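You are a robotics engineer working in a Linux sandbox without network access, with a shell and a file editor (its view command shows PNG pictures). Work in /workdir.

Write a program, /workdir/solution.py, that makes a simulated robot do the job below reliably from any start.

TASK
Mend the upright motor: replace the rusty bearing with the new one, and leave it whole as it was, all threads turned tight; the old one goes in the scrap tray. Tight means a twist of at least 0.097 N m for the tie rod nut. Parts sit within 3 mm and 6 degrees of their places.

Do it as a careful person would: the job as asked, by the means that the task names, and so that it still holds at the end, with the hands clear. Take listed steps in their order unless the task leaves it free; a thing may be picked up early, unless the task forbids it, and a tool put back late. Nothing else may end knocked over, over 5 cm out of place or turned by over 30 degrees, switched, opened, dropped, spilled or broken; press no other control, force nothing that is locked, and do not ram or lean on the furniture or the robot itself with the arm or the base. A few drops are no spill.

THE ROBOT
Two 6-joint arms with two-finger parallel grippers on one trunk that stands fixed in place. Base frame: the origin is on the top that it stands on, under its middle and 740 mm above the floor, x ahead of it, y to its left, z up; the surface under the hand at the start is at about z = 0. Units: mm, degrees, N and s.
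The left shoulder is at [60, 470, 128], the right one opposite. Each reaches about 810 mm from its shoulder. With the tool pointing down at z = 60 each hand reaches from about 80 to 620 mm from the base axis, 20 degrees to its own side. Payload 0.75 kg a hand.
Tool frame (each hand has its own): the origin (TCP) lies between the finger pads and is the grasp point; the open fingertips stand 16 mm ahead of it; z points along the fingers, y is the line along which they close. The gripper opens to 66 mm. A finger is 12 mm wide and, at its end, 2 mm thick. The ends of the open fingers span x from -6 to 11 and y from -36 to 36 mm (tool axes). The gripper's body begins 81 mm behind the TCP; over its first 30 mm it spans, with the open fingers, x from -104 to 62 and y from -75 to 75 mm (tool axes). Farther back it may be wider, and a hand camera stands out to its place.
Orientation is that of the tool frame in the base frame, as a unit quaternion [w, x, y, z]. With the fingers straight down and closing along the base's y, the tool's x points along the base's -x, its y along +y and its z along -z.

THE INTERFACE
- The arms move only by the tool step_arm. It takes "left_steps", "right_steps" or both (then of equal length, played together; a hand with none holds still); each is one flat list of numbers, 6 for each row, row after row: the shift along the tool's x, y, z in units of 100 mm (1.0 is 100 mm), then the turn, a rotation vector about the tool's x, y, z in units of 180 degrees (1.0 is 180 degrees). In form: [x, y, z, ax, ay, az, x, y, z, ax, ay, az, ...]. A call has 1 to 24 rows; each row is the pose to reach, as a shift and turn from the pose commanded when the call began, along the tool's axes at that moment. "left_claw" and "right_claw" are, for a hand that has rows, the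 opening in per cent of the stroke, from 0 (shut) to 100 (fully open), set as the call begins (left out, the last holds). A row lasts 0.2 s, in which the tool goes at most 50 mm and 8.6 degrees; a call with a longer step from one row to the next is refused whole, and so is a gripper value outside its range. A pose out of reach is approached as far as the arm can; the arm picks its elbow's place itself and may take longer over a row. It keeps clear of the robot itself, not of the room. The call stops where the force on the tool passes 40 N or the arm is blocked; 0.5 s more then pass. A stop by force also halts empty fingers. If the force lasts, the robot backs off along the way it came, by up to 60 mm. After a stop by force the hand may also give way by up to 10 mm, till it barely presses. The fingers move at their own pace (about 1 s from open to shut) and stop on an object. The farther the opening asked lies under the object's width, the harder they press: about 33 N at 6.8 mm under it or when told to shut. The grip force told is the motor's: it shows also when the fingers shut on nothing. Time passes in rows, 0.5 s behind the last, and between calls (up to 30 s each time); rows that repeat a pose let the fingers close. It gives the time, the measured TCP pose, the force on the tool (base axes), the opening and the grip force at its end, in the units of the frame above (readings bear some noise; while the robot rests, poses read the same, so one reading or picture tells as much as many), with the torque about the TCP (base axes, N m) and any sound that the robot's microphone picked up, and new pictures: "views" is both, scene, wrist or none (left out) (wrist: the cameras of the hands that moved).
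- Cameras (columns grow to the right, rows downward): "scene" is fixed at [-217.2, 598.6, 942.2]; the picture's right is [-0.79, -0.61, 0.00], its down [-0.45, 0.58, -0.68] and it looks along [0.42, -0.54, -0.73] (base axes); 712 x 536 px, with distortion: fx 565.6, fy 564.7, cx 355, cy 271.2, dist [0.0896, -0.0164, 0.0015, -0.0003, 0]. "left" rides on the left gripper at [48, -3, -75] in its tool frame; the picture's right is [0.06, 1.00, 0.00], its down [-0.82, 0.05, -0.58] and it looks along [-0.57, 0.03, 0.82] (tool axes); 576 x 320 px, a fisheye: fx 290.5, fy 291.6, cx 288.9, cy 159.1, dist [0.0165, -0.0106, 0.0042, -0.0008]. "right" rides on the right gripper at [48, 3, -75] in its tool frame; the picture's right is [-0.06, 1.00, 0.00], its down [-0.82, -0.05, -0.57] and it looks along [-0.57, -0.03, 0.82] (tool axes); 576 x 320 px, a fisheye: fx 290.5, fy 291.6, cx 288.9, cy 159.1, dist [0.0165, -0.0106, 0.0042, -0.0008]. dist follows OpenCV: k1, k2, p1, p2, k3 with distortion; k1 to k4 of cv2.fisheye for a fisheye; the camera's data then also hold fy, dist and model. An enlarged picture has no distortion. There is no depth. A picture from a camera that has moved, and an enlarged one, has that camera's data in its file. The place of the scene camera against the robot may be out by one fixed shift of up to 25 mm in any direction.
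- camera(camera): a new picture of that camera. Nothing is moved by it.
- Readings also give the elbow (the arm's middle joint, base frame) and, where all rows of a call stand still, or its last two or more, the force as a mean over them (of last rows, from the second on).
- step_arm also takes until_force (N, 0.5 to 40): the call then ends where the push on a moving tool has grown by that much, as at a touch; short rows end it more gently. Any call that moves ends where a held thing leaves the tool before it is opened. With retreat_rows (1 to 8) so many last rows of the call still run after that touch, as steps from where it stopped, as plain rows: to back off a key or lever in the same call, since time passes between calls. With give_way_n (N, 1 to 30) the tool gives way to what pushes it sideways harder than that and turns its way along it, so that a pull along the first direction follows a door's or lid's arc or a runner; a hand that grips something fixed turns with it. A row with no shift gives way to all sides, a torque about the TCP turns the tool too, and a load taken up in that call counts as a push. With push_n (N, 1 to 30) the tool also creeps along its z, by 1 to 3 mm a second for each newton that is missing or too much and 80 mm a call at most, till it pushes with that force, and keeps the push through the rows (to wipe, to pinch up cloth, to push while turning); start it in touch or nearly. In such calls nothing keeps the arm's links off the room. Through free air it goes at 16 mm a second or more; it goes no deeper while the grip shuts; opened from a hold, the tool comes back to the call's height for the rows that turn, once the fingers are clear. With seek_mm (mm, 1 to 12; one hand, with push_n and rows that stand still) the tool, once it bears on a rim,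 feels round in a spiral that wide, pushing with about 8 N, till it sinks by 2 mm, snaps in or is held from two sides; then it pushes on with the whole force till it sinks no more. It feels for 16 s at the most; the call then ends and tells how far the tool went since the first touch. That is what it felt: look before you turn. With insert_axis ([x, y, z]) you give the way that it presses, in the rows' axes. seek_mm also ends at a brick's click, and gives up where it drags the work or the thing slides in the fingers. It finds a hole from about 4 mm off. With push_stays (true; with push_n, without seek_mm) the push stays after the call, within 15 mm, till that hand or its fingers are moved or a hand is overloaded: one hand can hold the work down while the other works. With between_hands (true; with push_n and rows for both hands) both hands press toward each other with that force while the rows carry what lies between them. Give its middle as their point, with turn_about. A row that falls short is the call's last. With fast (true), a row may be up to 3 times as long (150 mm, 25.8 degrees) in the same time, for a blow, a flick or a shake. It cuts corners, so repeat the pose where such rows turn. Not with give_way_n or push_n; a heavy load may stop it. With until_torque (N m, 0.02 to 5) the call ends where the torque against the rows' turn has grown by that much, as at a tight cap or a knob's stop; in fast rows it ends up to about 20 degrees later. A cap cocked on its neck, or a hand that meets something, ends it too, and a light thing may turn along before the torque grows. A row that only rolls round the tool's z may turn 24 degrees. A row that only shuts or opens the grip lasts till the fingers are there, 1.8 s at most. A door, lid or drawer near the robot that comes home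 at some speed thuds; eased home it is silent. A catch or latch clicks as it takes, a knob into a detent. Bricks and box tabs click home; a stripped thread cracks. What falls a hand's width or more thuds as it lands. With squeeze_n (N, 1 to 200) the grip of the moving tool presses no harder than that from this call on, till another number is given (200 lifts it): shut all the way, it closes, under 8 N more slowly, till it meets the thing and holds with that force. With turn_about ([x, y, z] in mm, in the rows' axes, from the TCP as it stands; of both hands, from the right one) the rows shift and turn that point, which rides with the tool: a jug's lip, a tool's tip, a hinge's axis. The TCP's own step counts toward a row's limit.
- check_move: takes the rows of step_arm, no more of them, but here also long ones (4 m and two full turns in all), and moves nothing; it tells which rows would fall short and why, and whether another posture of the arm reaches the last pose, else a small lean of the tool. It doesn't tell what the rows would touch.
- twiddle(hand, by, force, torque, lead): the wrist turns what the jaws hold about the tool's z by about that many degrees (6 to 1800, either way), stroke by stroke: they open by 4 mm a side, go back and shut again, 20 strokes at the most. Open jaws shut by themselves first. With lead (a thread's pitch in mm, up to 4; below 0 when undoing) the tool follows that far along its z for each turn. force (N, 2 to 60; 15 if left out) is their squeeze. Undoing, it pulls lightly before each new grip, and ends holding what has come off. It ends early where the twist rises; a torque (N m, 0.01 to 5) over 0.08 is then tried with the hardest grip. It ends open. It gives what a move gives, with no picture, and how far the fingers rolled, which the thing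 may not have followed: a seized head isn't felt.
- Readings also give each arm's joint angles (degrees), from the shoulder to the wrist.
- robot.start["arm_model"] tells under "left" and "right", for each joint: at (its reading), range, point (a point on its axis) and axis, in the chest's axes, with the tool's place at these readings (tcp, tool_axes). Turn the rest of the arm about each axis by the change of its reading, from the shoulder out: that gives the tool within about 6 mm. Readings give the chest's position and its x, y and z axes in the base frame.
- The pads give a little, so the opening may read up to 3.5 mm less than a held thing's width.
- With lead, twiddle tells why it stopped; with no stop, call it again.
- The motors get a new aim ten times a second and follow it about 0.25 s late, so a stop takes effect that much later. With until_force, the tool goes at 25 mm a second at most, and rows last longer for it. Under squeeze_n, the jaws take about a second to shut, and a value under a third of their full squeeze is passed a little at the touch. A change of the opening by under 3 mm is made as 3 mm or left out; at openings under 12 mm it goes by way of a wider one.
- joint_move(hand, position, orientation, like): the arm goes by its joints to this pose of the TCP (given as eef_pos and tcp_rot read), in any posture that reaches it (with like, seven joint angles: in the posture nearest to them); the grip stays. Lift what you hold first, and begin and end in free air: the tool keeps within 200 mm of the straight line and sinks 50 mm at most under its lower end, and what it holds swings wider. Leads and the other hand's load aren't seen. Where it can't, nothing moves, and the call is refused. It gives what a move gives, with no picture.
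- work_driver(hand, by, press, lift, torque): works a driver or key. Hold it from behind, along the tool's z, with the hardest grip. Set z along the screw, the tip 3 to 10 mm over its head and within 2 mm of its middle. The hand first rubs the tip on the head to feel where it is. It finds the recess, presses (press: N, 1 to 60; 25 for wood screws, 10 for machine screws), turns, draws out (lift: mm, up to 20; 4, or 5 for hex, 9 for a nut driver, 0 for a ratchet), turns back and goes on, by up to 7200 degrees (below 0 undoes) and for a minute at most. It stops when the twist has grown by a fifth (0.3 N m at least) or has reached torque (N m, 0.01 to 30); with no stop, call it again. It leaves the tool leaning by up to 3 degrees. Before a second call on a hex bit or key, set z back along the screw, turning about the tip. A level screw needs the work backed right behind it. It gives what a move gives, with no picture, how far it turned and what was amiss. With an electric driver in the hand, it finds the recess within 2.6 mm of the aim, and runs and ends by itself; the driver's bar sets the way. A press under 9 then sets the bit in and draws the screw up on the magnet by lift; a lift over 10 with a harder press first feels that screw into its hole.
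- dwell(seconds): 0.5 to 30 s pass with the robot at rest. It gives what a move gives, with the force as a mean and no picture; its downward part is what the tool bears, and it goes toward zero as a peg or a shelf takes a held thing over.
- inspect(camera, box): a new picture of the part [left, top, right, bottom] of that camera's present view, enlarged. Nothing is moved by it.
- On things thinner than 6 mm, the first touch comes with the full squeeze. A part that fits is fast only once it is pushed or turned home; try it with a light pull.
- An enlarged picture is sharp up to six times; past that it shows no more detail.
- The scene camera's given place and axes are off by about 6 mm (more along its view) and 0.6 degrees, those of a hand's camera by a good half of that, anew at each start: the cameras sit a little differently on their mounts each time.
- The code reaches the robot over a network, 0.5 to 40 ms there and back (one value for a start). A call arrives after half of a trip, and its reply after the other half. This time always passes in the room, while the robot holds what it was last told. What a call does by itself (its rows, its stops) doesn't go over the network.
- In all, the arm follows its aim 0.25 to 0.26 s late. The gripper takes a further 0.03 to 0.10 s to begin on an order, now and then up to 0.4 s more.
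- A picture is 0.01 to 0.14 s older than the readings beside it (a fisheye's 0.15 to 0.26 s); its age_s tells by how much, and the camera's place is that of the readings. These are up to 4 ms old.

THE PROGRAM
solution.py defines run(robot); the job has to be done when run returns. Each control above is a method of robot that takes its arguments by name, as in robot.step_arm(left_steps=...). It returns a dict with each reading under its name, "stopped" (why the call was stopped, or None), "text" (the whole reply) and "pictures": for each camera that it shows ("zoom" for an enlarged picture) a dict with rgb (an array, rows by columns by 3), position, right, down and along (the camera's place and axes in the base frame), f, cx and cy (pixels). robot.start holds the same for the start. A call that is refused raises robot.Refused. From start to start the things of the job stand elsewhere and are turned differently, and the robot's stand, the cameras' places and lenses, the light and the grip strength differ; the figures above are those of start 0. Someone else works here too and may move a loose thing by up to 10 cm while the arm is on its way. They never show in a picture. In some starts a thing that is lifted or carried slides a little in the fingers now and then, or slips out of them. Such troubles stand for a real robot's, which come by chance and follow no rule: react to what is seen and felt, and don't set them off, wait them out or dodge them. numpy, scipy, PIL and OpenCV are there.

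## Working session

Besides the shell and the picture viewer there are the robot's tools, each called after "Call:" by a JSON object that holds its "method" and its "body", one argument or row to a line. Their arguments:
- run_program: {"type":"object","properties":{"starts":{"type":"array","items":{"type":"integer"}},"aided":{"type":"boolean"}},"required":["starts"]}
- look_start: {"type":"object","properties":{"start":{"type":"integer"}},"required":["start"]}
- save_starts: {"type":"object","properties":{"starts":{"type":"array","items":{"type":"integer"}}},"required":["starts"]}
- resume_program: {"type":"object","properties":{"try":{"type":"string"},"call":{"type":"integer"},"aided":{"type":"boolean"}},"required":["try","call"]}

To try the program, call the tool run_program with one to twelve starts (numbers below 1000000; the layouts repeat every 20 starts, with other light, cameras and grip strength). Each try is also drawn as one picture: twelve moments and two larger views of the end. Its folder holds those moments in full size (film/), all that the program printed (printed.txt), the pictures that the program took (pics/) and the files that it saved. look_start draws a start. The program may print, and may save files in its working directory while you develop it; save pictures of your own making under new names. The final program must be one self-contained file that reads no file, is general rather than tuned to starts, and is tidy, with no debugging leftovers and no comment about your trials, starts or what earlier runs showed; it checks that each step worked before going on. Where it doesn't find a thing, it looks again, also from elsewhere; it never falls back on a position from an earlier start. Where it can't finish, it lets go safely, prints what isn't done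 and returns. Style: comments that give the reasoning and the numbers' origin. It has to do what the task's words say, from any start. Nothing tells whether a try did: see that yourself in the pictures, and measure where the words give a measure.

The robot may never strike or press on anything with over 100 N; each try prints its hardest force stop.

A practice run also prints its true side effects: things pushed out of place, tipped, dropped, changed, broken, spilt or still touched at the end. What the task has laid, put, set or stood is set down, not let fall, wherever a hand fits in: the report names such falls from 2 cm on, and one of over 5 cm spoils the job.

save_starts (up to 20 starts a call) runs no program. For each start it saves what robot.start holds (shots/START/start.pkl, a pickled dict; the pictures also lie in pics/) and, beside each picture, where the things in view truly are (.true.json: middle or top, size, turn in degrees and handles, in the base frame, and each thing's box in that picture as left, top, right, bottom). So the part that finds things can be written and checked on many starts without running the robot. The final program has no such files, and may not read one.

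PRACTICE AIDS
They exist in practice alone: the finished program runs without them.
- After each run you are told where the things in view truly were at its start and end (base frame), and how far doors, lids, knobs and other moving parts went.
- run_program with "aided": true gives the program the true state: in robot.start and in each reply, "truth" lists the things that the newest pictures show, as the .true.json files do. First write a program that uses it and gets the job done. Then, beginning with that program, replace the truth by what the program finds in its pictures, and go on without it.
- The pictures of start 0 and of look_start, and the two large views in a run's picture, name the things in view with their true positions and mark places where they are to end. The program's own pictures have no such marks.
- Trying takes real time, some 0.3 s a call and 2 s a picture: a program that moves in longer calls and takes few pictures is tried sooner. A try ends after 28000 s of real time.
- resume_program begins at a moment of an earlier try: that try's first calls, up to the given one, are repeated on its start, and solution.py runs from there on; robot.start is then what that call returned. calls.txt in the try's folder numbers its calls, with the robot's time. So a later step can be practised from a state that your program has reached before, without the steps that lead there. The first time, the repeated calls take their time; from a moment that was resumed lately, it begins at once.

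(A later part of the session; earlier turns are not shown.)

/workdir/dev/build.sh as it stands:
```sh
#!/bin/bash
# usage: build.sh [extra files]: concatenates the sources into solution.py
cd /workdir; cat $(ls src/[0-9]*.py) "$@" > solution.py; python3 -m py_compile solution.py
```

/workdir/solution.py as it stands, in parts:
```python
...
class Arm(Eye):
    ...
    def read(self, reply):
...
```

```bash
cd /workdir; dev/build.sh; wc -l solution.py; python3 -c "import ast;ast.parse(open('solution.py').read())"; ls; sed -n 1,80p solution.py
```

```text
1940 solution.py
__pycache__
dev
pics
runs
shots
solution.py
src
src_031
src_035
src_036
src_040
start0
"""Mends the upright motor: its rusty bearing goes into the scrap tray, the new one takes its place.

The order is the leaflet's: tie rod nuts off, end shield off, bearings changed, shield on, nuts
tight. Three ideas carry the program.

- Things are found by fitting models of their edges to pictures, since the cameras give no depth.
- The arms' readings are out by millimetres and degrees, while the parts need about 1 mm. So the
  hand cameras keep sighting the motor, which stands fixed, and that puts the readings right.
- Nothing is taken on trust: a part is looked at before it is gripped, in the fingers and in its
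  seat. After a mishap the hand lets go safely, the part is searched for and the step is repeated.

Units are mm, degrees, N and N m; places are in the robot's base frame unless noted otherwise.
"""
from contextlib import suppress
from functools import lru_cache, partial
from itertools import product
from operator import itemgetter

import cv2
import numpy as np
from scipy.optimize import least_squares
from scipy.spatial.transform import Rotation

X, Y, UP = np.eye(3)
by_cost = itemgetter(0)  # options are tuples that begin with their cost


class Trouble(Exception):
    """A step did not work and could not be put right."""


# ---------------------------------------------------------------- geometry

def turn(vector):
    """Rotation matrix of a rotation vector in degrees."""
    return Rotation.from_rotvec(vector, degrees=True).as_matrix()


def angles(matrix):
    """Rotation vector, in degrees, of a rotation matrix."""
    return Rotation.from_matrix(matrix).as_rotvec(degrees=True)


def norm(v):
    return np.linalg.norm(v, axis=-1)


def unit(v):
    return v / norm(v)[..., None]


def radial(degrees):
    a = np.radians(degrees)
    return np.stack([np.cos(a), np.sin(a), 0 * a], -1)


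def beyond(value, limit):
    return max(0.0, value - limit)


def heading(v):
    return np.degrees(np.arctan2(v[1], v[0]))


def wrap(a, period=360):
    return (a + period / 2) % period - period / 2


def flat(p, z=0.0):
    return np.array([p[0], p[1], z], float)


def downward(yaw, lean=0.0):
    """Tool axes with the fingers down and the hand camera looking towards `yaw`.

    A positive lean swings the fingertips towards `yaw`, the wrist away from it.
    """
    return turn(yaw * UP) @ np.diag([-1.0, 1.0, -1.0]) @ turn(-lean * Y)
```

Call:
{"method": "run_program", "body": {
  "starts": [60,61,62,63,64,65,66,67,68,69]
}}

```text
start 60: the program ran to its end; ended at 1013 s after 751 calls; force stops 1, the hardest at 45 N; side effects: none; picture: runs/041_start60/film.png
truly, at the start (base frame, mm): ribbed end shield middle [200.0, 100.0, 139.0], turned -90.0 degrees; new bearing middle [27.0, -95.0, 6.0], turned -101.0 degrees; tie rod nut middle [200.0, 168.0, 142.0], turned -90.0 degrees; tie rod nut middle [200.0, 32.0, 142.0], turned -90.0 degrees; scrap tray top [213.0, -157.0, 4.0], turned -52.0 degrees; scrap tray middle [213.0, -157.0, 16.0], turned -52.0 degrees; leaflet middle [567.0, 304.0, 133.0], turned -88.0 degrees
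truly, at the end (base frame, mm): ribbed end shield middle [200.0, 100.0, 139.0], turned -90.0 degrees; tie rod nut middle [200.0, 168.0, 141.0], turned -33.0 degrees; tie rod nut middle [200.0, 32.0, 141.0], turned -35.0 degrees; rusty bearing middle [214.0, -155.0, 10.0], turned -127.0 degrees; scrap tray top [214.0, -156.0, 4.0], turned -52.0 degrees; leaflet middle [567.0, 304.0, 133.0], turned -88.0 degrees; scrap tray middle [214.0, -156.0, 16.0], turned -52.0 degrees
The motor is mended.

start 61: the program ran to its end; ended at 1035 s after 769 calls; force stops 1, the hardest at 46 N; side effects: none; picture: runs/041_start61/film.png
truly, at the start (base frame, mm): ribbed end shield middle [200.0, -100.0, 139.0], turned -90.0 degrees; new bearing middle [52.0, -149.0, 6.0], turned -102.0 degrees; tie rod nut middle [200.0, -32.0, 142.0], turned -90.0 degrees; tie rod nut middle [200.0, -168.0, 142.0], turned -90.0 degrees; scrap tray top [222.0, -324.0, 4.0], turned -5.0 degrees; scrap tray middle [222.0, -324.0, 16.0], turned -5.0 degrees; leaflet middle [460.0, 180.0, 133.0], turned -104.0 degrees
truly, at the end (base frame, mm): ribbed end shield middle [200.0, -100.0, 139.0], turned -90.0 degrees; tie rod nut middle [200.0, -32.0, 141.0], turned -34.0 degrees; tie rod nut middle [200.0, -168.0, 141.0], turned -137.0 degrees; rusty bearing middle [222.0, -324.0, 10.0], turned -125.0 degrees; scrap tray top [222.0, -324.0, 4.0], turned -5.0 degrees; scrap tray middle [222.0, -324.0, 16.0], turned -5.0 degrees; leaflet middle [460.0, 180.0, 133.0], turned -104.0 degrees
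The motor is mended.

start 62: the program ran to its end; ended at 1151 s after 783 calls; force stops 1, the hardest at 44 N; side effects: none; picture: runs/041_start62/film.png
truly, at the start (base frame, mm): ribbed end shield middle [200.0, 100.0, 139.0], turned -90.0 degrees; new bearing middle [82.0, 72.0, 6.0], turned 79.0 degrees; tie rod nut middle [200.0, 168.0, 142.0], turned -90.0 degrees; tie rod nut middle [200.0, 32.0, 142.0], turned -90.0 degrees; scrap tray top [251.0, -85.0, 4.0], turned -165.0 degrees; leaflet middle [510.0, 430.0, 133.0], turned -90.0 degrees; scrap tray middle [251.0, -85.0, 16.0], turned -165.0 degrees
truly, at the end (base frame, mm): ribbed end shield middle [200.0, 100.0, 139.0], turned -90.0 degrees; tie rod nut middle [200.0, 168.0, 141.0], turned -78.0 degrees; tie rod nut middle [200.0, 32.0, 141.0], turned -17.0 degrees; rusty bearing middle [250.0, -85.0, 10.0], turned 164.0 degrees; scrap tray top [251.0, -85.0, 4.0], turned -165.0 degrees; leaflet middle [510.0, 430.0, 133.0], turned -90.0 degrees
The motor is mended.

start 63: the program ran to its end; ended at 1005 s after 737 calls; force stops 0; side effects: none; picture: runs/041_start63/film.png
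truly, at the start (base frame, mm): ribbed end shield middle [150.0, 50.0, 139.0], turned -90.0 degrees; new bearing middle [132.0, -89.0, 6.0], turned -54.0 degrees; tie rod nut middle [150.0, 118.0, 142.0], turned -90.0 degrees; tie rod nut middle [150.0, -18.0, 142.0], turned -90.0 degrees; scrap tray top [200.0, -250.0, 4.0], turned -90.0 degrees; scrap tray middle [200.0, -250.0, 16.0], turned -90.0 degrees; leaflet middle [481.0, 256.0, 133.0], turned -93.0 degrees
truly, at the end (base frame, mm): ribbed end shield middle [150.0, 50.0, 139.0], turned -90.0 degrees; tie rod nut middle [150.0, 118.0, 141.0], turned 86.0 degrees; tie rod nut middle [150.0, -18.0, 141.0], turned 28.0 degrees; rusty bearing middle [200.0, -249.0, 10.0], turned 75.0 degrees; scrap tray top [200.0, -250.0, 4.0], turned -90.0 degrees; leaflet middle [481.0, 256.0, 133.0], turned -93.0 degrees; scrap tray middle [200.0, -250.0, 16.0], turned -90.0 degrees
The motor is mended.

start 64: the program ran to its end; ended at 1080 s after 786 calls; force stops 1, the hardest at 42 N; side effects: none; picture: runs/041_start64/film.png
truly, at the start (base frame, mm): ribbed end shield middle [150.0, 50.0, 139.0], turned -90.0 degrees; new bearing middle [3.0, -141.0, 6.0], turned -80.0 degrees; tie rod nut middle [150.0, 118.0, 142.0], turned -90.0 degrees; tie rod nut middle [150.0, -18.0, 142.0], turned -90.0 degrees; scrap tray top [200.0, -250.0, 4.0], turned -90.0 degrees; scrap tray middle [200.0, -250.0, 16.0], turned -90.0 degrees; leaflet middle [411.0, 279.0, 133.0], turned -103.0 degrees
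truly, at the end (base frame, mm): ribbed end shield middle [150.0, 50.0, 139.0], turned -90.0 degrees; tie rod nut middle [150.0, 118.0, 141.0], turned -33.0 degrees; tie rod nut middle [150.0, -18.0, 141.0], turned -76.0 degrees; rusty bearing middle [247.0, -248.0, 10.0], turned 16.0 degrees; scrap tray top [217.0, -249.0, 4.0], turned -89.0 degrees; leaflet middle [411.0, 279.0, 133.0], turned -103.0 degrees; scrap tray middle [217.0, -249.0, 16.0], turned -89.0 degrees
While trying to put the new bearing on: the right arm was stopped: stopped in row 8 (right hand): the held thing left the tool; the commanded pose is now the measured one.
While trying to put the new bearing on: the right arm can't reach [177.  49. 205.].
The motor is mended.

start 65: the program ran to its end; ended at 975 s after 744 calls; force stops 1, the hardest at 45 N; side effects: none; picture: runs/041_start65/film.png
truly, at the start (base frame, mm): ribbed end shield middle [200.0, 100.0, 139.0], turned -90.0 degrees; new bearing middle [293.0, -49.0, 6.0], turned 24.0 degrees; tie rod nut middle [200.0, 168.0, 142.0], turned -90.0 degrees; tie rod nut middle [200.0, 32.0, 142.0], turned -90.0 degrees; scrap tray top [153.0, -210.0, 4.0], turned -174.0 degrees; scrap tray middle [153.0, -210.0, 16.0], turned -174.0 degrees; leaflet middle [515.0, 328.0, 133.0], turned -104.0 degrees
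truly, at the end (base frame, mm): ribbed end shield middle [200.0, 100.0, 139.0], turned -90.0 degrees; tie rod nut middle [200.0, 168.0, 141.0], turned -76.0 degrees; tie rod nut middle [200.0, 32.0, 141.0], turned -16.0 degrees; rusty bearing middle [153.0, -211.0, 10.0], turned 66.0 degrees; scrap tray top [153.0, -210.0, 4.0], turned -174.0 degrees; leaflet middle [515.0, 328.0, 133.0], turned -104.0 degrees; scrap tray middle [153.0, -210.0, 16.0], turned -174.0 degrees
The motor is mended.

start 66: the program ran to its end; ended at 982 s after 743 calls; force stops 1, the hardest at 44 N; side effects: none; picture: runs/041_start66/film.png
truly, at the start (base frame, mm): ribbed end shield middle [200.0, 100.0, 139.0], turned -90.0 degrees; new bearing middle [221.0, -35.0, 6.0], turned 42.0 degrees; tie rod nut middle [200.0, 168.0, 142.0], turned -90.0 degrees; tie rod nut middle [200.0, 32.0, 142.0], turned -90.0 degrees; scrap tray top [250.0, -200.0, 4.0], turned -90.0 degrees; leaflet middle [479.0, 272.0, 133.0], turned -104.0 degrees; scrap tray middle [250.0, -200.0, 16.0], turned -90.0 degrees
truly, at the end (base frame, mm): ribbed end shield middle [200.0, 100.0, 139.0], turned -90.0 degrees; tie rod nut middle [200.0, 168.0, 141.0], turned 43.0 degrees; tie rod nut middle [200.0, 32.0, 141.0], turned -31.0 degrees; rusty bearing middle [251.0, -197.0, 10.0], turned 150.0 degrees; scrap tray top [251.0, -200.0, 4.0], turned -90.0 degrees; leaflet middle [479.0, 272.0, 133.0], turned -104.0 degrees; scrap tray middle [251.0, -200.0, 16.0], turned -90.0 degrees
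The motor is mended.

start 67: the program ran to its end; ended at 1034 s after 778 calls; force stops 1, the hardest at 42 N; side effects: none; picture: runs/041_start67/film.png
truly, at the start (base frame, mm): ribbed end shield middle [200.0, 100.0, 139.0], turned -90.0 degrees; new bearing middle [133.0, -52.0, 6.0], turned 50.0 degrees; tie rod nut middle [200.0, 168.0, 142.0], turned -90.0 degrees; tie rod nut middle [200.0, 32.0, 142.0], turned -90.0 degrees; scrap tray top [250.0, -200.0, 4.0], turned -90.0 degrees; scrap tray middle [250.0, -200.0, 16.0], turned -90.0 degrees; leaflet middle [439.0, 403.0, 133.0], turned -77.0 degrees
truly, at the end (base frame, mm): ribbed end shield middle [200.0, 100.0, 139.0], turned -90.0 degrees; tie rod nut middle [200.0, 168.0, 141.0], turned -19.0 degrees; tie rod nut middle [200.0, 32.0, 141.0], turned -17.0 degrees; rusty bearing middle [252.0, -198.0, 10.0], turned 165.0 degrees; scrap tray top [250.0, -200.0, 4.0], turned -90.0 degrees; leaflet middle [439.0, 403.0, 133.0], turned -77.0 degrees; scrap tray middle [250.0, -200.0, 16.0], turned -90.0 degrees
While trying to put the new bearing on: the new bearing is not on the motor.
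The motor is mended.

start 68: the program ran to its end; ended at 1008 s after 745 calls; force stops 1, the hardest at 42 N; side effects: none; picture: runs/041_start68/film.png
truly, at the start (base frame, mm): ribbed end shield middle [200.0, 100.0, 139.0], turned -90.0 degrees; new bearing middle [69.0, -78.0, 6.0], turned -169.0 degrees; tie rod nut middle [200.0, 168.0, 142.0], turned -90.0 degrees; tie rod nut middle [200.0, 32.0, 142.0], turned -90.0 degrees; scrap tray top [219.0, -143.0, 4.0], turned -97.0 degrees; scrap tray middle [219.0, -143.0, 16.0], turned -97.0 degrees; leaflet middle [444.0, 422.0, 133.0], turned -76.0 degrees
truly, at the end (base frame, mm): ribbed end shield middle [200.0, 100.0, 139.0], turned -90.0 degrees; tie rod nut middle [200.0, 168.0, 141.0], turned -18.0 degrees; tie rod nut middle [200.0, 32.0, 141.0], turned -94.0 degrees; rusty bearing middle [218.0, -142.0, 10.0], turned 128.0 degrees; scrap tray top [219.0, -143.0, 4.0], turned -97.0 degrees; leaflet middle [444.0, 422.0, 133.0], turned -76.0 degrees; scrap tray middle [219.0, -143.0, 16.0], turned -97.0 degrees
The motor is mended.

start 69: the program ran to its end; ended at 1064 s after 776 calls; force stops 1, the hardest at 45 N; side effects: none; picture: runs/041_start69/film.png
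truly, at the start (base frame, mm): ribbed end shield middle [200.0, 100.0, 139.0], turned -90.0 degrees; new bearing middle [15.0, -113.0, 6.0], turned -19.0 degrees; tie rod nut middle [200.0, 168.0, 142.0], turned -90.0 degrees; tie rod nut middle [200.0, 32.0, 142.0], turned -90.0 degrees; scrap tray top [225.0, -129.0, 4.0], turned 70.0 degrees; scrap tray middle [225.0, -129.0, 16.0], turned 70.0 degrees; leaflet middle [393.0, 489.0, 133.0], turned -95.0 degrees
truly, at the end (base frame, mm): ribbed end shield middle [200.0, 100.0, 139.0], turned -90.0 degrees; tie rod nut middle [200.0, 168.0, 141.0], turned -17.0 degrees; tie rod nut middle [200.0, 32.0, 141.0], turned -34.0 degrees; rusty bearing middle [225.0, -129.0, 10.0], turned 145.0 degrees; scrap tray top [225.0, -129.0, 4.0], turned 70.0 degrees; leaflet middle [393.0, 489.0, 133.0], turned -95.0 degrees; scrap tray middle [225.0, -129.0, 16.0], turned 70.0 degrees
The motor is mended.
```

View /workdir/runs/041_start64/film.png

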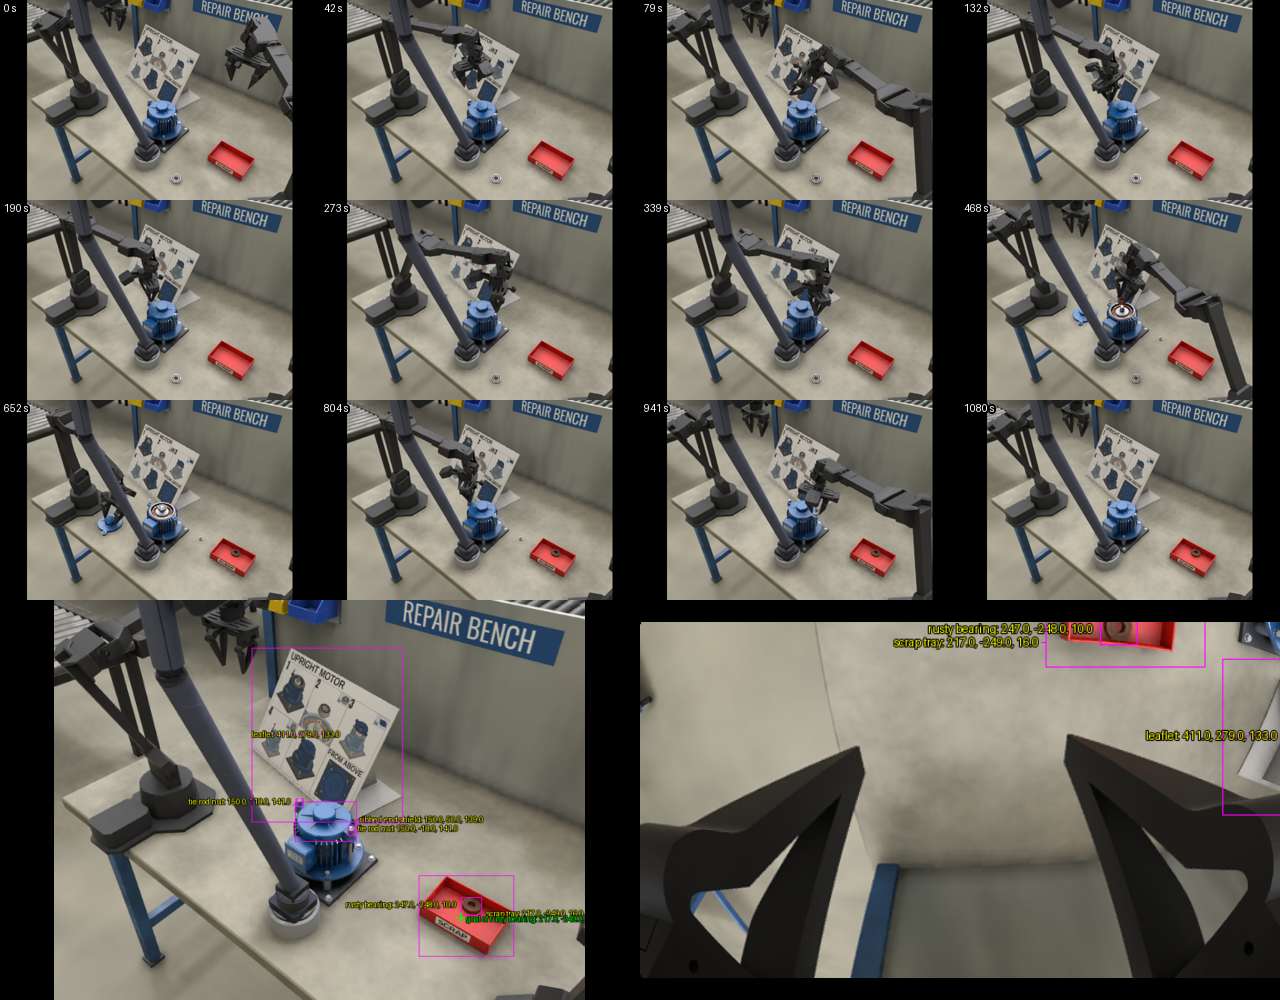

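```bash
cd /workdir; ls runs/041_start64 runs/041_start64/film; ls runs/041_start64/pics | wc -l; cat runs/041_start64/printed.txt; sed -n 1,5p runs/041_start64/calls.txt | cut -c1-400; wc -l runs/041_start64/calls.txt
```

```text
runs/041_start64:
calls.txt
film
film.png
pics
printed.txt
solution.py

runs/041_start64/film:
00_0s.png
01_42s.png
02_79s.png
03_132s.png
04_190s.png
05_273s.png
06_339s.png
07_468s.png
08_652s.png
09_804s.png
10_941s.png
11_1080s.png
296
While trying to put the new bearing on: the right arm was stopped: stopped in row 8 (right hand): the held thing left the tool; the commanded pose is now the measured one.
While trying to put the new bearing on: the right arm can't reach [177.  49. 205.].
The motor is mended.
1 0.8 s joint_move
2 2.1 s step_arm
3 3.1 s dwell
4 3.1 s inspect
5 4.1 s joint_move
786 runs/041_start64/calls.txt
```

```bash
cd /workdir; cat src/60_job*
```

```text
# ---------------------------------------------------------------- looking and handling

class Worker:
    """Finds things, takes them and puts them down. What goes wrong raises Trouble."""

    def __init__(self, robot):
        self.scene, self.bench = Eye(robot, "scene"), Bench()
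        self.arms = [Arm(robot, "left"), Arm(robot, "right")]
        self.arm = self.arms[0]  # the one at work; the other is parked

    # -- moving

    def travel(self, arm, goal, claw=None):
        """Takes a hand to a pose on a clear way; an empty one sets its fingers as it goes."""
        if arm is not self.arm:
            self.park(self.arm)
            self.arm = arm
        if not arm.in_step:
            arm.get_in_step()
        near, claw = arm.reach(goal), None if arm.load else claw
        arm.recall(near)
        end = arm.reach(goal, near)
        path = self.bench.route(arm, end, arm.width if claw is None else claw)
        if not path:
            raise Trouble(f"the {arm.name} arm has no clear way to {goal.p.round()}")
        stopped = arm.drive(path, claw=claw)
        if stopped:
            raise Trouble(f"the {arm.name} arm was stopped: {stopped}")
        arm.learn_sag(end)

    def park(self, arm):
        """Out to its own side, with the fingers above the 265 mm high leaflet."""
        place = Pose((285, 0.93 * arm.shoulder[1], 310), downward(0))
        if norm(arm.tool.p - place.p) > 25:
            self.travel(arm, place, claw=66)

    def plan(self, grips, stops, opening, but=None, arms=None, rise=0.0, needed=True):
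        arms = arms or sorted(self.arms, key=lambda arm: arm is not self.arm)
        _, way = self.bench.plan(arms, grips, stops, opening, but, rise)
        if way is None and needed:
            raise Trouble(f"no hand gets at {stops[0][0].p.round()}")
        return way

    def watch(self, point, distance, arms=None, turns=ANY_WAY):
        """Points a hand camera at a place. Returns the arm."""
        # The fingertips show 26 degrees off the tool's axis. The camera sees well between open
        # fingers; past a held part it has to look on the other side.
        ahead = Pose(self.arm.mount.p + distance * turn((-14 if self.arm.load else -42) * Y) @ UP)
        grips = [(((lean + 15) / 20) ** 2, ahead @ Pose(R=downward(0, lean).T))
                 for lean in range(-35, 16, 10)]
        arm, _, (tool,) = self.plan(grips, [around(Pose(point), turns)], 66, arms=arms)
        self.travel(arm, tool, claw=66)
        return arm

    # -- looking

    def look(self, eye, *close_up):
        """A picture in which what the hand holds is masked."""
        view = eye.look(*close_up)
        if eye is self.arm and eye.load:
            view.cover(eye.mount.local(eye.held.at(eye.load.outline())), 6)
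        return view

    def spot(self, eye, thing, near=None, level=0.0):
        """Searches one camera's view of a level, and checks the likely places on close-ups."""
        bench, view = self.bench, self.look(eye)
        low, high = (bench.LOW, bench.HIGH) if near is None else (near[:2] - 130, near[:2] + 130)
        places = thing.candidates(view, low, high, level)[:30]
        if level:
            places.insert(0, flat(near, level))
        elif thing is not bench.motor:
            places = [place for place in places
                      if not bench.hides(place + thing.height * UP, view.camera.p, thing)]
        for place in places[:4]:
            fit = thing.match_found(self.look(eye, *thing.bounds(place)), place)
            if thing.is_it(fit):
                return fit
        return None

    def search(self, thing):
        """Looks where a thing was, then with the scene camera, then all over the bench.

        Returns the camera that has found it, and the match.
        """
        def on_motor(arm):
            self.fix(self.watch(flat(last.p, 140), 200, [arm]))
            return arm, self.spot(arm, thing, last.p, 140) or self.spot(arm, thing, last.p, 122)

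        def on_bench(station):
            arm = self.watch(flat(station, thing.height / 2), 330)
            return arm, self.spot(arm, thing)

        last = thing.last
        stations = [flat((x, y)) for x in (220, 70) for y in (-90, 90, -280, 280)]
        looks = [lambda: (self.scene, self.spot(self.scene, thing))]
        if last:
            stations.sort(key=lambda station: norm(station - last.p))
            looks.insert(0, partial(on_bench, last.p))
            if self.bench.on_motor(last):
                looks.insert(0, partial(on_motor, self.arm))
                looks += [partial(on_motor, arm) for arm in self.arms if arm is not self.arm]
        for look in looks + [partial(on_bench, station) for station in stations]:
            with suppress(Trouble):
                eye, fit = look()
                if fit:
                    return eye, fit
        raise Trouble(f"the {thing.name} is nowhere to be seen")

    def find(self, thing):
        """Makes sure that a thing's place is known."""
        if not thing.pose:
            thing.place_at(self.search(thing)[1].pose)

    def fix(self, arm, mm=2.0, degrees=0.7):
        """Sees where the hand truly is, from the motor's edges. Returns the match."""
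        motor, view = self.bench.motor, self.look(arm)
        fit = track(view, self.bench.motor_shape(), motor.pose, view.camera.p,
                    np.repeat([mm, degrees], 3))
        if fit.score < GOOD or fit.support < 60:
            return None
        arm.sighted(motor.pose @ fit.pose.inverse() @ arm.tool)
        return fit

    def check(self, arm, thing):
        """Takes a close look at a thing and notes its pose. False if it isn't about there."""
        bench, guess = self.bench, thing.pose
        doubt = (3, 3, 2, 1, 1) if guess.tilt < 5 else (3, 3, 3, 3, 3)
        if bench.on_motor(guess):
            self.fix(arm)
        if bench.mounted(thing):  # then only its height is open, which the slanting view tells
            guess, doubt = Pose(bench.seat(thing, guess.p[2]).p, guess.R), (0.3, 0.3, 3, 0.7, 0.7)
        fit = thing.match(self.look(arm, *thing.bounds(guess.p)), guess, doubt,
                          [0] if thing.period == 180 else None)
        if not thing.is_it(fit):
            fit = None if bench.on_motor(guess) else self.spot(arm, thing, guess.p)
        if fit:
            thing.place_at(fit.pose)
        else:
            thing.lose(guess)
        return bool(fit)

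    def check_hold(self, arm):
        """Sees how the part sits in the fingers now; it may have slid, or fallen out."""
        part, guess = arm.load, arm.tool @ arm.held
        if not part.held_in(arm.width):
            raise Trouble(f"the {part.name} has slipped from the fingers")
        fit = track(arm.look(*part.bounds(guess.p)), part.shape, guess,
                    guess.at(part.height / 2 * UP),
                    np.array([1.5, 1.5, 1.5, 3, 3, 3 if part.period else 0]))
        if fit.score < 0.85 * GOOD:  # the fingers shade it
            raise Trouble(f"the {part.name} sits askew in the fingers")
        arm.held = arm.tool.inverse() @ fit.pose

    def free_spot(self, part, near, holds):
        """Poses for a part on a bare place of the bench: roomy, easy to reach, yet near.

        `holds` lists the ways to hold it: cost, arm and grip.
        """
        bench, options = self.bench, []
        grid = np.array([(x, y, 0.0) for x in range(50, 340, 20) for y in range(-480, 481, 20)])
        rooms = np.min([bench.distance(grid + 5 * UP, part)]
                       + [norm(grid - spot) - other.radius for other, spot in bench.spots.items()
                          if other is not part], 0) - part.radius
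        for place, room in zip(grid[rooms > 18], rooms[rooms > 18]):
            cost = (beyond(60, room) / 30 + norm(place - flat(near)) / 300
                    + beyond(place[0] + part.radius, 220) / 25)
            for price, arm, held in holds:
                extra, tool = bench.stance(arm, held, around(Pose(place + SPARE), ANY_WAY[::4]),
                                           part.opening, part, HOVER)
                if tool:
                    options.append((cost + price + extra, place, arm))
        radius = part.radius + 18
        for _, place, arm in sorted(options, key=by_cost):
            poses = around(Pose(place), ANY_WAY)
            if (all(norm(point - place) > radius for point in bench.clutter)
                    and self.plan(part.grips(8), [poses], part.opening, part, needed=False)
                    and (arm.load or self.bare(arm, place, radius))):
                bench.spots[part] = place
                return poses
        raise Trouble(f"there is no free place for the {part.name}")

    def bare(self, arm, place, radius):
        """Whether a round patch of the bench shows no edges; shadows are too soft to count."""
        span = np.arange(-radius, radius + 1, 2.0)
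        view = self.watch(place, 160 + 1.5 * radius, [arm]).look()
        image, shown = view.plan(0, place[0] + span, place[1] + span)
        slope = np.hypot(*(norm(cv2.Sobel(image, cv2.CV_32F, *k, scale=0.125))
                           for k in ((1, 0), (0, 1))))
        patch = np.hypot(span[None], span[:, None]) < radius
        i, j = np.nonzero(patch & shown & (slope > 14))
        if len(i) >= 5:
            self.bench.clutter += list(place + np.c_[span[j], span[i], 0 * i][::len(i) // 100 + 1])
        return len(i) < 5 and shown[patch].mean() > 0.7

    # -- taking and putting down

    def approach(self, arm, part, tool, claw):
        """Looks at a part from just behind a tool pose that was planned for it.

        Returns that pose put right, or None if the part is so far off that it takes a new plan.
        """
        planned = part.pose
        self.travel(arm, tool @ BACK, claw=claw)
        if not self.check(arm, part) or np.abs(planned.gap(part.pose)).max() > 12:
            return None
        tool = part.pose @ planned.inverse() @ tool
        return None if arm.joints_for(tool, arm.q) is None else tool

    def grasp(self, part, arm, tool):
        """Grips a part and lifts it. False if it isn't where it was thought."""
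        goal = self.approach(arm, part, tool, part.opening)
        if goal is None:
            return False
        if arm.line(goal, mm=12, until_force=25):
            raise Trouble(f"the hand has met something on its way to the {part.name}")
        if self.bench.mounted(part):
            self.fix(arm)
        arm.settle(goal, mm=0.9, height=1.5)
        self.shut(arm, part)
        self.lift(arm, part)
        return True

    def take(self, part, destination, steepest=GENTLE):
        """Takes a part in a grip that also serves at one of the destination's poses."""
        for _ in range(7):
            self.find(part)
            way = self.plan(part.grips(steepest), [around(part.pose, part.alike), destination],
                            part.opening, part, rise=HOVER + 10, needed=False)
            if way is None:
                self.put_aside(part)
            elif self.grasp(part, way[0], way[2][0]):
                return way[0]
        raise Trouble(f"the {part.name} can't be got hold of")

    def spot_for(self, part):
        """Poses on a free spot that a part can be carried to, or None if no grip reaches it."""
        plans = [self.bench.plan([arm], part.grips(STEEP), [around(part.pose, part.alike)],
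                                 part.opening, part, HOVER) for arm in self.arms]
        holds = [(cost, *way[:2]) for cost, way in plans if way]
        return self.free_spot(part, part.pose.p, holds) if holds else None

    def put_aside(self, part):
        """Moves a part to where it is easier to take, unless it isn't where it was thought."""
        spot = self.spot_for(part)
        if spot is None:
            self.drag(part)
            return
        arm, _, (tool, _) = self.plan(part.grips(STEEP), [around(part.pose, part.alike), spot],
                                      part.opening, part, rise=HOVER)
        if self.grasp(part, arm, tool):
            self.set_down(arm, self.carry(arm, spot, 30))

    def drag(self, part):
        """Slides a part that no grip reaches over the bench, under the shut fingertips."""
        bench, hooks, poses = self.bench, [], around(part.pose, range(0, 360, 3))
        for (price, held), arm in product(part.hooks(), self.arms):
            cost, tool = bench.stance(arm, held, poses, 0, part)
            hooks += [(price + cost, arm, tool)] if tool else []
        for _, arm, tool in sorted(hooks, key=by_cost)[:30]:
            move = (bench.route(arm, arm.reach(tool @ BACK), 0)
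                    and bench.slide(self.arms, arm, tool, part))
            if move:
                break
        else:
            raise Trouble(f"the {part.name} is hemmed in")
        goal = self.approach(arm, part, tool, 0)
        if goal is None:
            return
        arm.line(goal.moved(5 * UP), mm=8, until_force=25)
        arm.settle(goal.moved(5 * UP), mm=1, height=2)
        arm.lower(goal.moved(-UP), TIP * UP, mm=3, force=7)
        arm.shift(-4 * UP)  # 2 to 3 N, so that the tips stay down
        start = arm.tool.at(TIP * UP)
        arm.shift(*move, mm=4, until_force=25)
        part.pose = part.pose.moved(flat(arm.tool.at(TIP * UP) - start))
        arm.shift(15 * UP)

    def shut(self, arm, part):
        arm.claw(0)
        if not part.held_in(arm.width):
            raise Trouble(f"the fingers have missed the {part.name}")

    def lift(self, arm, part):
        """Draws a gripped part straight up until it is seen to be clear."""
        def lowest():
            return (arm.tool @ arm.held).at(part.outline())[:, 2].min()

        on_motor = self.bench.on_motor(part.pose)
        arm.load, arm.held, part.pose = part, arm.tool.inverse() @ part.pose, None
        clear = ROD_TOP if on_motor else lowest() + 10
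        for _ in range(2):  # where the part sticks, the soft arm stays behind
            stopped = arm.shift((clear + 15 - lowest()) * UP)
            self.check_hold(arm)
            if stopped:
                break
            if lowest() > clear + 2:
                return
        raise Trouble(f"the {part.name} does not come away")

    def carry(self, arm, poses, height):
        """Brings the held part to so high above the easiest of these poses; returns that pose."""
        _, _, (tool,) = self.plan([(0, arm.held)], [[pose.moved(SPARE) for pose in poses]],
                                  arm.load.opening, arms=[arm], rise=height - SPARE[2])
        tool = tool.moved(-SPARE)
        self.travel(arm, tool.moved(height * UP))
        return tool @ arm.held

    def release(self, arm):
        """Lets go, and draws the hand back to where it sees the part."""
        part = arm.load
        arm.relax()
        part.place_at(arm.tool @ arm.held)
        arm.claw(part.opening)
        arm.load = None
        arm.line(arm.tool @ BACK, mm=12)

    def set_down(self, arm, place):
< truncated lines 320-338 >
...eld.inverse()

        for _ in range(4):
            if part is not bench.shield:  # which hides the motor; earlier sightings serve then
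                self.fix(arm)
            self.check_hold(arm)
            arm.line(at(part.entry + 3), mm=6)  # the chamfers catch what is under 2 mm off
            arm.settle(at(part.entry + 3), arm.held.p, mm=0.5, height=2)
            arm.lower(at(part.entry - 4), arm.held.p, mm=3, force=13)
            self.check_hold(arm)
            if (arm.tool @ arm.held).p[2] < part.entry - 2.5:
                break
            arm.line(at(part.entry + 14), mm=6)
        else:
            raise Trouble(f"the {part.name} does not go on")
        arm.lower(at(part.rest), arm.held.p, mm=6, force=13)
        self.release(arm)

    def press(self, part):
        """Presses a part down with both fingertips, set beside the shaft."""
        top = around(part.pose.moved((part.height - part.tips) * UP), ANY_WAY)
        arm, _, (tool,) = self.plan(part.grips(), [top], 23, part, self.arms)
        self.travel(arm, tool @ BACK, claw=part.opening)
        self.fix(arm)
        arm.line(tool.moved(4 * UP), mm=12, claw=23)
        arm.settle(tool.moved(4 * UP), mm=0.9, height=2)
        # Push fits take up to 30 N, and the reading holds some 8 N of the joints' friction.
        # The soft arm gives by up to 2 mm for each newton.
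        arm.shift(-90 * UP, mm=3.8, until_force=38)
        arm.line(tool @ BACK, mm=12, claw=part.opening)

    def recover(self):
        """After a mishap: sets down what is still held, frees the fingers and draws back."""
        arm, part = self.arm, self.arm.load

        def holding():
            arm.rest()
            return arm.load and part.held_in(arm.width)

        if holding():
            pose = arm.tool @ arm.held
            if pose.p[2] > (ROD_TOP if self.bench.on_motor(pose) else 12):  # it hangs free
                with suppress(Trouble):
                    spot = self.free_spot(part, pose.p, [(0, arm, arm.held)])
                    self.set_down(arm, self.carry(arm, spot, 30))
        if holding():  # there is nothing better than to lower it till it bears
            with suppress(Trouble):
                arm.line(arm.tool.moved(-(arm.tool @ arm.held).p[2] * UP), mm=4, until_force=18)
            arm.relax()
        if arm.load:
            part.lose(arm.tool @ arm.held)
            arm.load = None
        arm.claw(min(66, max(arm.width + 14, 26)))
        with suppress(Trouble):
            arm.line(arm.tool @ Pose(-35 * UP), mm=12, until_force=25)


# ---------------------------------------------------------------- the job

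class Repair(Worker):
    """The steps of the job. Each starts from what is known now, so that it can be repeated."""

    TIGHT = 0.17  # N m beyond the wrist's friction: 0.097 is asked, and readings scatter by 0.02
    END = 167.0  # the strokes use the last joint's range of 175 degrees up to here

    def get_ready(self):
        """Finds the motor, and sets all three cameras and both arms' readings by it."""
        bench, motor = self.bench, self.bench.motor
        for arm in self.arms:
            self.park(arm)
            arm.calibrate()
        eye, fit = self.search(motor)
        seen_from = fit.pose.inverse() @ eye.camera
        motor.pose = upright(flat(fit.pose.p), fit.pose.yaw)
        bench.shield.pose = bench.seat(bench.shield)
        self.arms.sort(key=lambda arm: norm(arm.shoulder - motor.pose.p))
        box_side = sum(self.learn(arm) for arm in self.arms)
        if not box_side:
            raise Trouble("the hand cameras do not find the motor")
        if eye is self.scene:
            eye.camera = motor.pose @ seen_from
        if box_side < 0:
            motor.pose = around(motor.pose, [180])[0]
        for part in (*bench.nuts, bench.shield):
            part.pose = bench.seat(part)

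    def learn(self, arm):
        """Views of the motor from several sides tell the errors of an arm's readings.

        Only the terminal box tells the motor from itself turned half round. Returns how much
        better it fits on the side where it is supposed to be.
        """
        motor, box_side = self.bench.motor, 0.0
        for turns in (ANY_WAY, *np.split(ANY_WAY, 4)):
            try:
                self.watch(flat(motor.pose.p, 135), 200 if arm.sightings else 270, [arm], turns)
            except Trouble:
                continue
            if not arm.calibrated:
                arm.calibrate()
            if not arm.sightings:  # the first view may be 50 mm and 6 degrees off
                fit = self.spot(arm, motor, motor.pose.p)
                if not fit:
                    continue
                flip = 180 * round(wrap(motor.pose.yaw - fit.pose.yaw) / 180)
                arm.sighted(motor.pose @ around(fit.pose, [flip])[0].inverse() @ arm.tool)
            fit = self.fix(arm, 3.0, 1.2)
            if fit:
                other = Match(fit.view, fit.shape, *around(fit.pose, [180]), fit.pivot, fit.spread)
                box_side += fit.score - other.refine().score
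                self.anchor()
        return box_side

    def anchor(self):
        """Shifts and turns the motor to where the errors of both arms come out least."""
        bench = self.bench

        def split(x):
            frame = Pose().nudged(np.r_[x[:2], 0, 0, 0, x[2]], bench.motor.pose.p)
            return [(arm, errors, frame) for arm, errors in zip(self.arms, np.split(x[3:], 2))]

        def misfit(x):
            return np.concatenate([arm.misfit(errors, frame) for arm, errors, frame in split(x)])

        start = np.r_[0, 0, 0, self.arms[0].errors, self.arms[1].errors]
        best = least_squares(misfit, start, loss="soft_l1", max_nfev=30).x
        for arm, errors, frame in split(best):
            arm.refit(errors, frame)
        bench.motor.pose = frame @ bench.motor.pose
        bench.shield.pose = bench.seat(bench.shield)

    # -- the nuts

    def wrench(self, nut):
        """The arm and tool pose for turning a nut: upright, or leaning as little as will do."""
        grips = [((lean / 1.5) ** 2, nut.grip(-lean)) for lean in range(14)]
        arm, _, (tool,) = self.plan(grips, [around(nut.pose, ANY_WAY)], nut.opening, nut)
        return arm, tool

    def grip_nut(self, arm, tool, nut, way):
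        """Rolls back and grips the nut's flats. Returns the stroke that there is room for."""
        def stance():
            """`tool` rolled to the first pair of flats within the joint's range."""
            first = -way * self.END - arm.sense * arm.reach(tool)[5]
            roll = first + way * (way * (nut.pose.yaw - tool.yaw - first) % 60)
            touch = nut.pose.p + (nut.tips + 4 + 15 * np.sin(np.radians(tool.tilt))) * UP
            return Pose(touch, tool.R @ turn(-roll * UP)) @ Pose((4 - TIP) * UP)

        def roll_to(goal):
            arm.roll(arm.sense * (arm.reach(goal)[5] - arm.aim[5]))

        if arm is not self.arm or norm(arm.tool.p - stance().p) > 8:
            self.travel(arm, stance() @ Pose(-30 * UP), claw=nut.opening)
        roll_to(stance())
        if not self.check(arm, nut):
            raise Trouble(f"the {nut.name} is not on its rod")
        goal = stance()
        if abs(arm.tool.gap(goal)[5]) > 10:
            roll_to(goal)
        arm.settle(goal, (0, 0, TIP - 4), mm=0.8)
        self.shut(arm, nut)
        return self.END - way * arm.sense * arm.aim[5]

    def turn_nut(self, arm, nut, by):
        arm.roll(by)
        height = np.clip(nut.pose.p[2] + by / 360 * PITCH, NUT_SEAT, THREAD_START)
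        nut.pose = upright(flat(nut.pose.p, height), nut.pose.yaw + by)

    def unscrew(self, nut):
        """Undoes a nut stroke by stroke, and lays it on the bench."""
        self.find(nut)
        if not self.bench.mounted(nut):  # it has slipped from the fingers
            self.clear_away(nut)
            return
        arm, tool = self.wrench(nut)
        spot = self.free_spot(nut, tool.p, [(0, arm, tool.inverse() @ nut.pose)])
        for count in range(12):
            stroke = self.grip_nut(arm, tool, nut, 1)
            # A stroke of 300 degrees frees a nut that looks half a millimetre short of free.
            # Eight strokes make the six turns, so after them the looks get more slack.
            last = THREAD_START - nut.pose.p[2] < (0.55 if count < 8 else 1.5)
            arm.shift(UP)  # the nut rises by 1 mm in a stroke
            self.turn_nut(arm, nut, stroke)
            if last:
                self.lift(arm, nut)
                self.set_down(arm, self.carry(arm, spot, 30))
                return
            arm.claw(nut.opening)
        raise Trouble(f"the {nut.name} does not come off")

    def screw_on(self, nut):
        """Puts a nut on its rod, runs it down and feels it tight."""
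        self.find(nut)
        if not self.bench.mounted(nut):
            self.insert(self.take(nut, around(self.bench.seat(nut, nut.rest), nut.alike)))
        arm, tool = self.wrench(nut)
        self.travel(arm, tool @ Pose(-30 * UP), claw=nut.opening)
        idle = []  # the twist reading is the wrist motor's, so it includes that joint's friction
        for by in (30, -6, -5, -5, -5, -5, -5):
            arm.roll(by)
            idle.append(arm.twist)
        idle = np.median(idle[2:])
        for _ in range(14):
            stroke = self.grip_nut(arm, tool, nut, -1)
            arm.shift(-2 * UP)  # a light push lets the thread start
            # Quickly till half a millimetre, which is 150 degrees, above the seat.
            free = np.clip((nut.pose.p[2] - NUT_SEAT - 0.5) / PITCH * 360, 0, stroke)
            self.turn_nut(arm, nut, -free)
            twist, stroke = 0.0, stroke - free
            while stroke > 3 and twist < self.TIGHT:
                step = 6 if twist < 0.06 else 3  # once seated, a degree adds 0.012 N m
                self.turn_nut(arm, nut, -step)
                twist, stroke = abs(arm.twist - idle), stroke - step
                if twist >= self.TIGHT:  # a second reading guards against the scatter
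                    arm.rest()
                    twist = (twist + abs(arm.twist - idle)) / 2
            arm.relax()
            arm.claw(nut.opening)
            if twist >= self.TIGHT:
                if self.check(arm, nut) and nut.pose.p[2] < NUT_SEAT + 1:
                    arm.line(arm.tool @ Pose(-30 * UP), mm=12)
                    return
                raise Trouble(f"the {nut.name} binds before it is down")
        raise Trouble(f"the {nut.name} does not get tight")

    # -- the shield and the bearings

    def clear_away(self, part):
        """Takes a part off the motor and lays it on the bench."""
        for _ in range(4):
            self.find(part)
            if not self.bench.on_motor(part.pose):
                return
            self.put_aside(part)
        raise Trouble(f"the {part.name} is still on the motor")

    def uncover(self):
        self.clear_away(self.bench.shield)
        self.bench.old.pose = self.bench.seat(self.bench.old)

    def scrap(self, part):
        """Sets a part down in the tray, and sees that it lies there."""
        tray = self.bench.tray

        def floor():
            """Its middle if the hand gets at that, or else towards one of its ends."""
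            self.find(tray)
            return [pose for x in (0, -30, 30)
                    for pose in around(tray.pose @ Pose((x, 0, TRAY_FLOOR)), ANY_WAY)]

        def inside():
            self.find(part)
            return (np.abs(tray.pose.local(part.pose.p)) < (*(TRAY_HALF - part.radius), 12)).all()

        if floor() and inside():
            return
        arm = self.take(part, floor(), STEEP)
        for _ in range(4):
            place, planned = self.carry(arm, floor(), HOVER), tray.pose
            if self.check(arm, tray) and np.abs(planned.gap(tray.pose)).max() < 10:
                place = tray.pose @ planned.inverse() @ place
                self.set_down(arm, Pose(flat(place.p, TRAY_FLOOR), place.R))
                break
        if arm.load or not self.check(arm, part) or not inside():
            raise Trouble(f"the {part.name} is not in the tray")

    def fit(self, part):
        """Puts a bearing or the shield in its seat, and makes sure that it is right down."""
        def high():
            """How far it stands above its seat, by a fresh look."""
            if not self.check(self.arm, part) or not self.bench.mounted(part):
                raise Trouble(f"the {part.name} is not on the motor")
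            return part.pose.p[2] - part.rest

        self.find(part)
        if not self.bench.mounted(part) or part.pose.p[2] > part.rest + 4:
            for arm in self.arms:
                arm.snapped = False
            self.insert(self.take(part, around(self.bench.seat(part), part.alike)))
        else:
            self.watch(part.pose.p, 170)
        for presses in range(4):
            # A bearing stops under 1 mm short of home, too little to be sure of in a picture.
            home = part is not self.bench.new or any(arm.snapped for arm in self.arms)
            if high() < 1.5 and (home or presses > 2):
                return
            if part.pose.p[2] > part.rest + 4 or presses > 2:
                raise Trouble(f"the {part.name} is not seated")
            self.press(part)

    # -- the whole

    def steps(self):
        bench = self.bench
        return [("find the motor", self.get_ready),
                *((f"find the {x.name}", partial(self.find, x)) for x in (bench.tray, bench.new)),
                # The shield needs the most room, so it has the first choice.
                ("find a place for the end shield", partial(self.spot_for, bench.shield)),
                *((f"take the {nut.name} off", partial(self.unscrew, nut)) for nut in bench.nuts),
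                ("take the end shield off", self.uncover),
                ("put the rusty bearing in the scrap tray", partial(self.scrap, bench.old)),
                ("put the new bearing on", partial(self.fit, bench.new)),
                ("put the end shield on", partial(self.fit, bench.shield)),
                *((f"screw the {x.name} tight", partial(self.screw_on, x)) for x in bench.nuts)]

    def attempt(self, name, step):
        """Does a step, and after a mishap tidies up and does it again. Returns if it worked."""
        for _ in range(5):
            try:
                step()
                return True
            except Trouble as trouble:
                print(f"While trying to {name}: {trouble}.")
            with suppress(Trouble):
                self.recover()
        return False


def run(robot):
    job = Repair(robot)
    steps = job.steps()
    while steps and job.attempt(*steps[0]):
        steps.pop(0)
    if not job.attempt("take the hand away", partial(job.park, job.arm)):
        steps.append(("take the hand away", None))
    print("Not done: " + "; ".join(name for name, _ in steps) if steps else "The motor is mended.")
```

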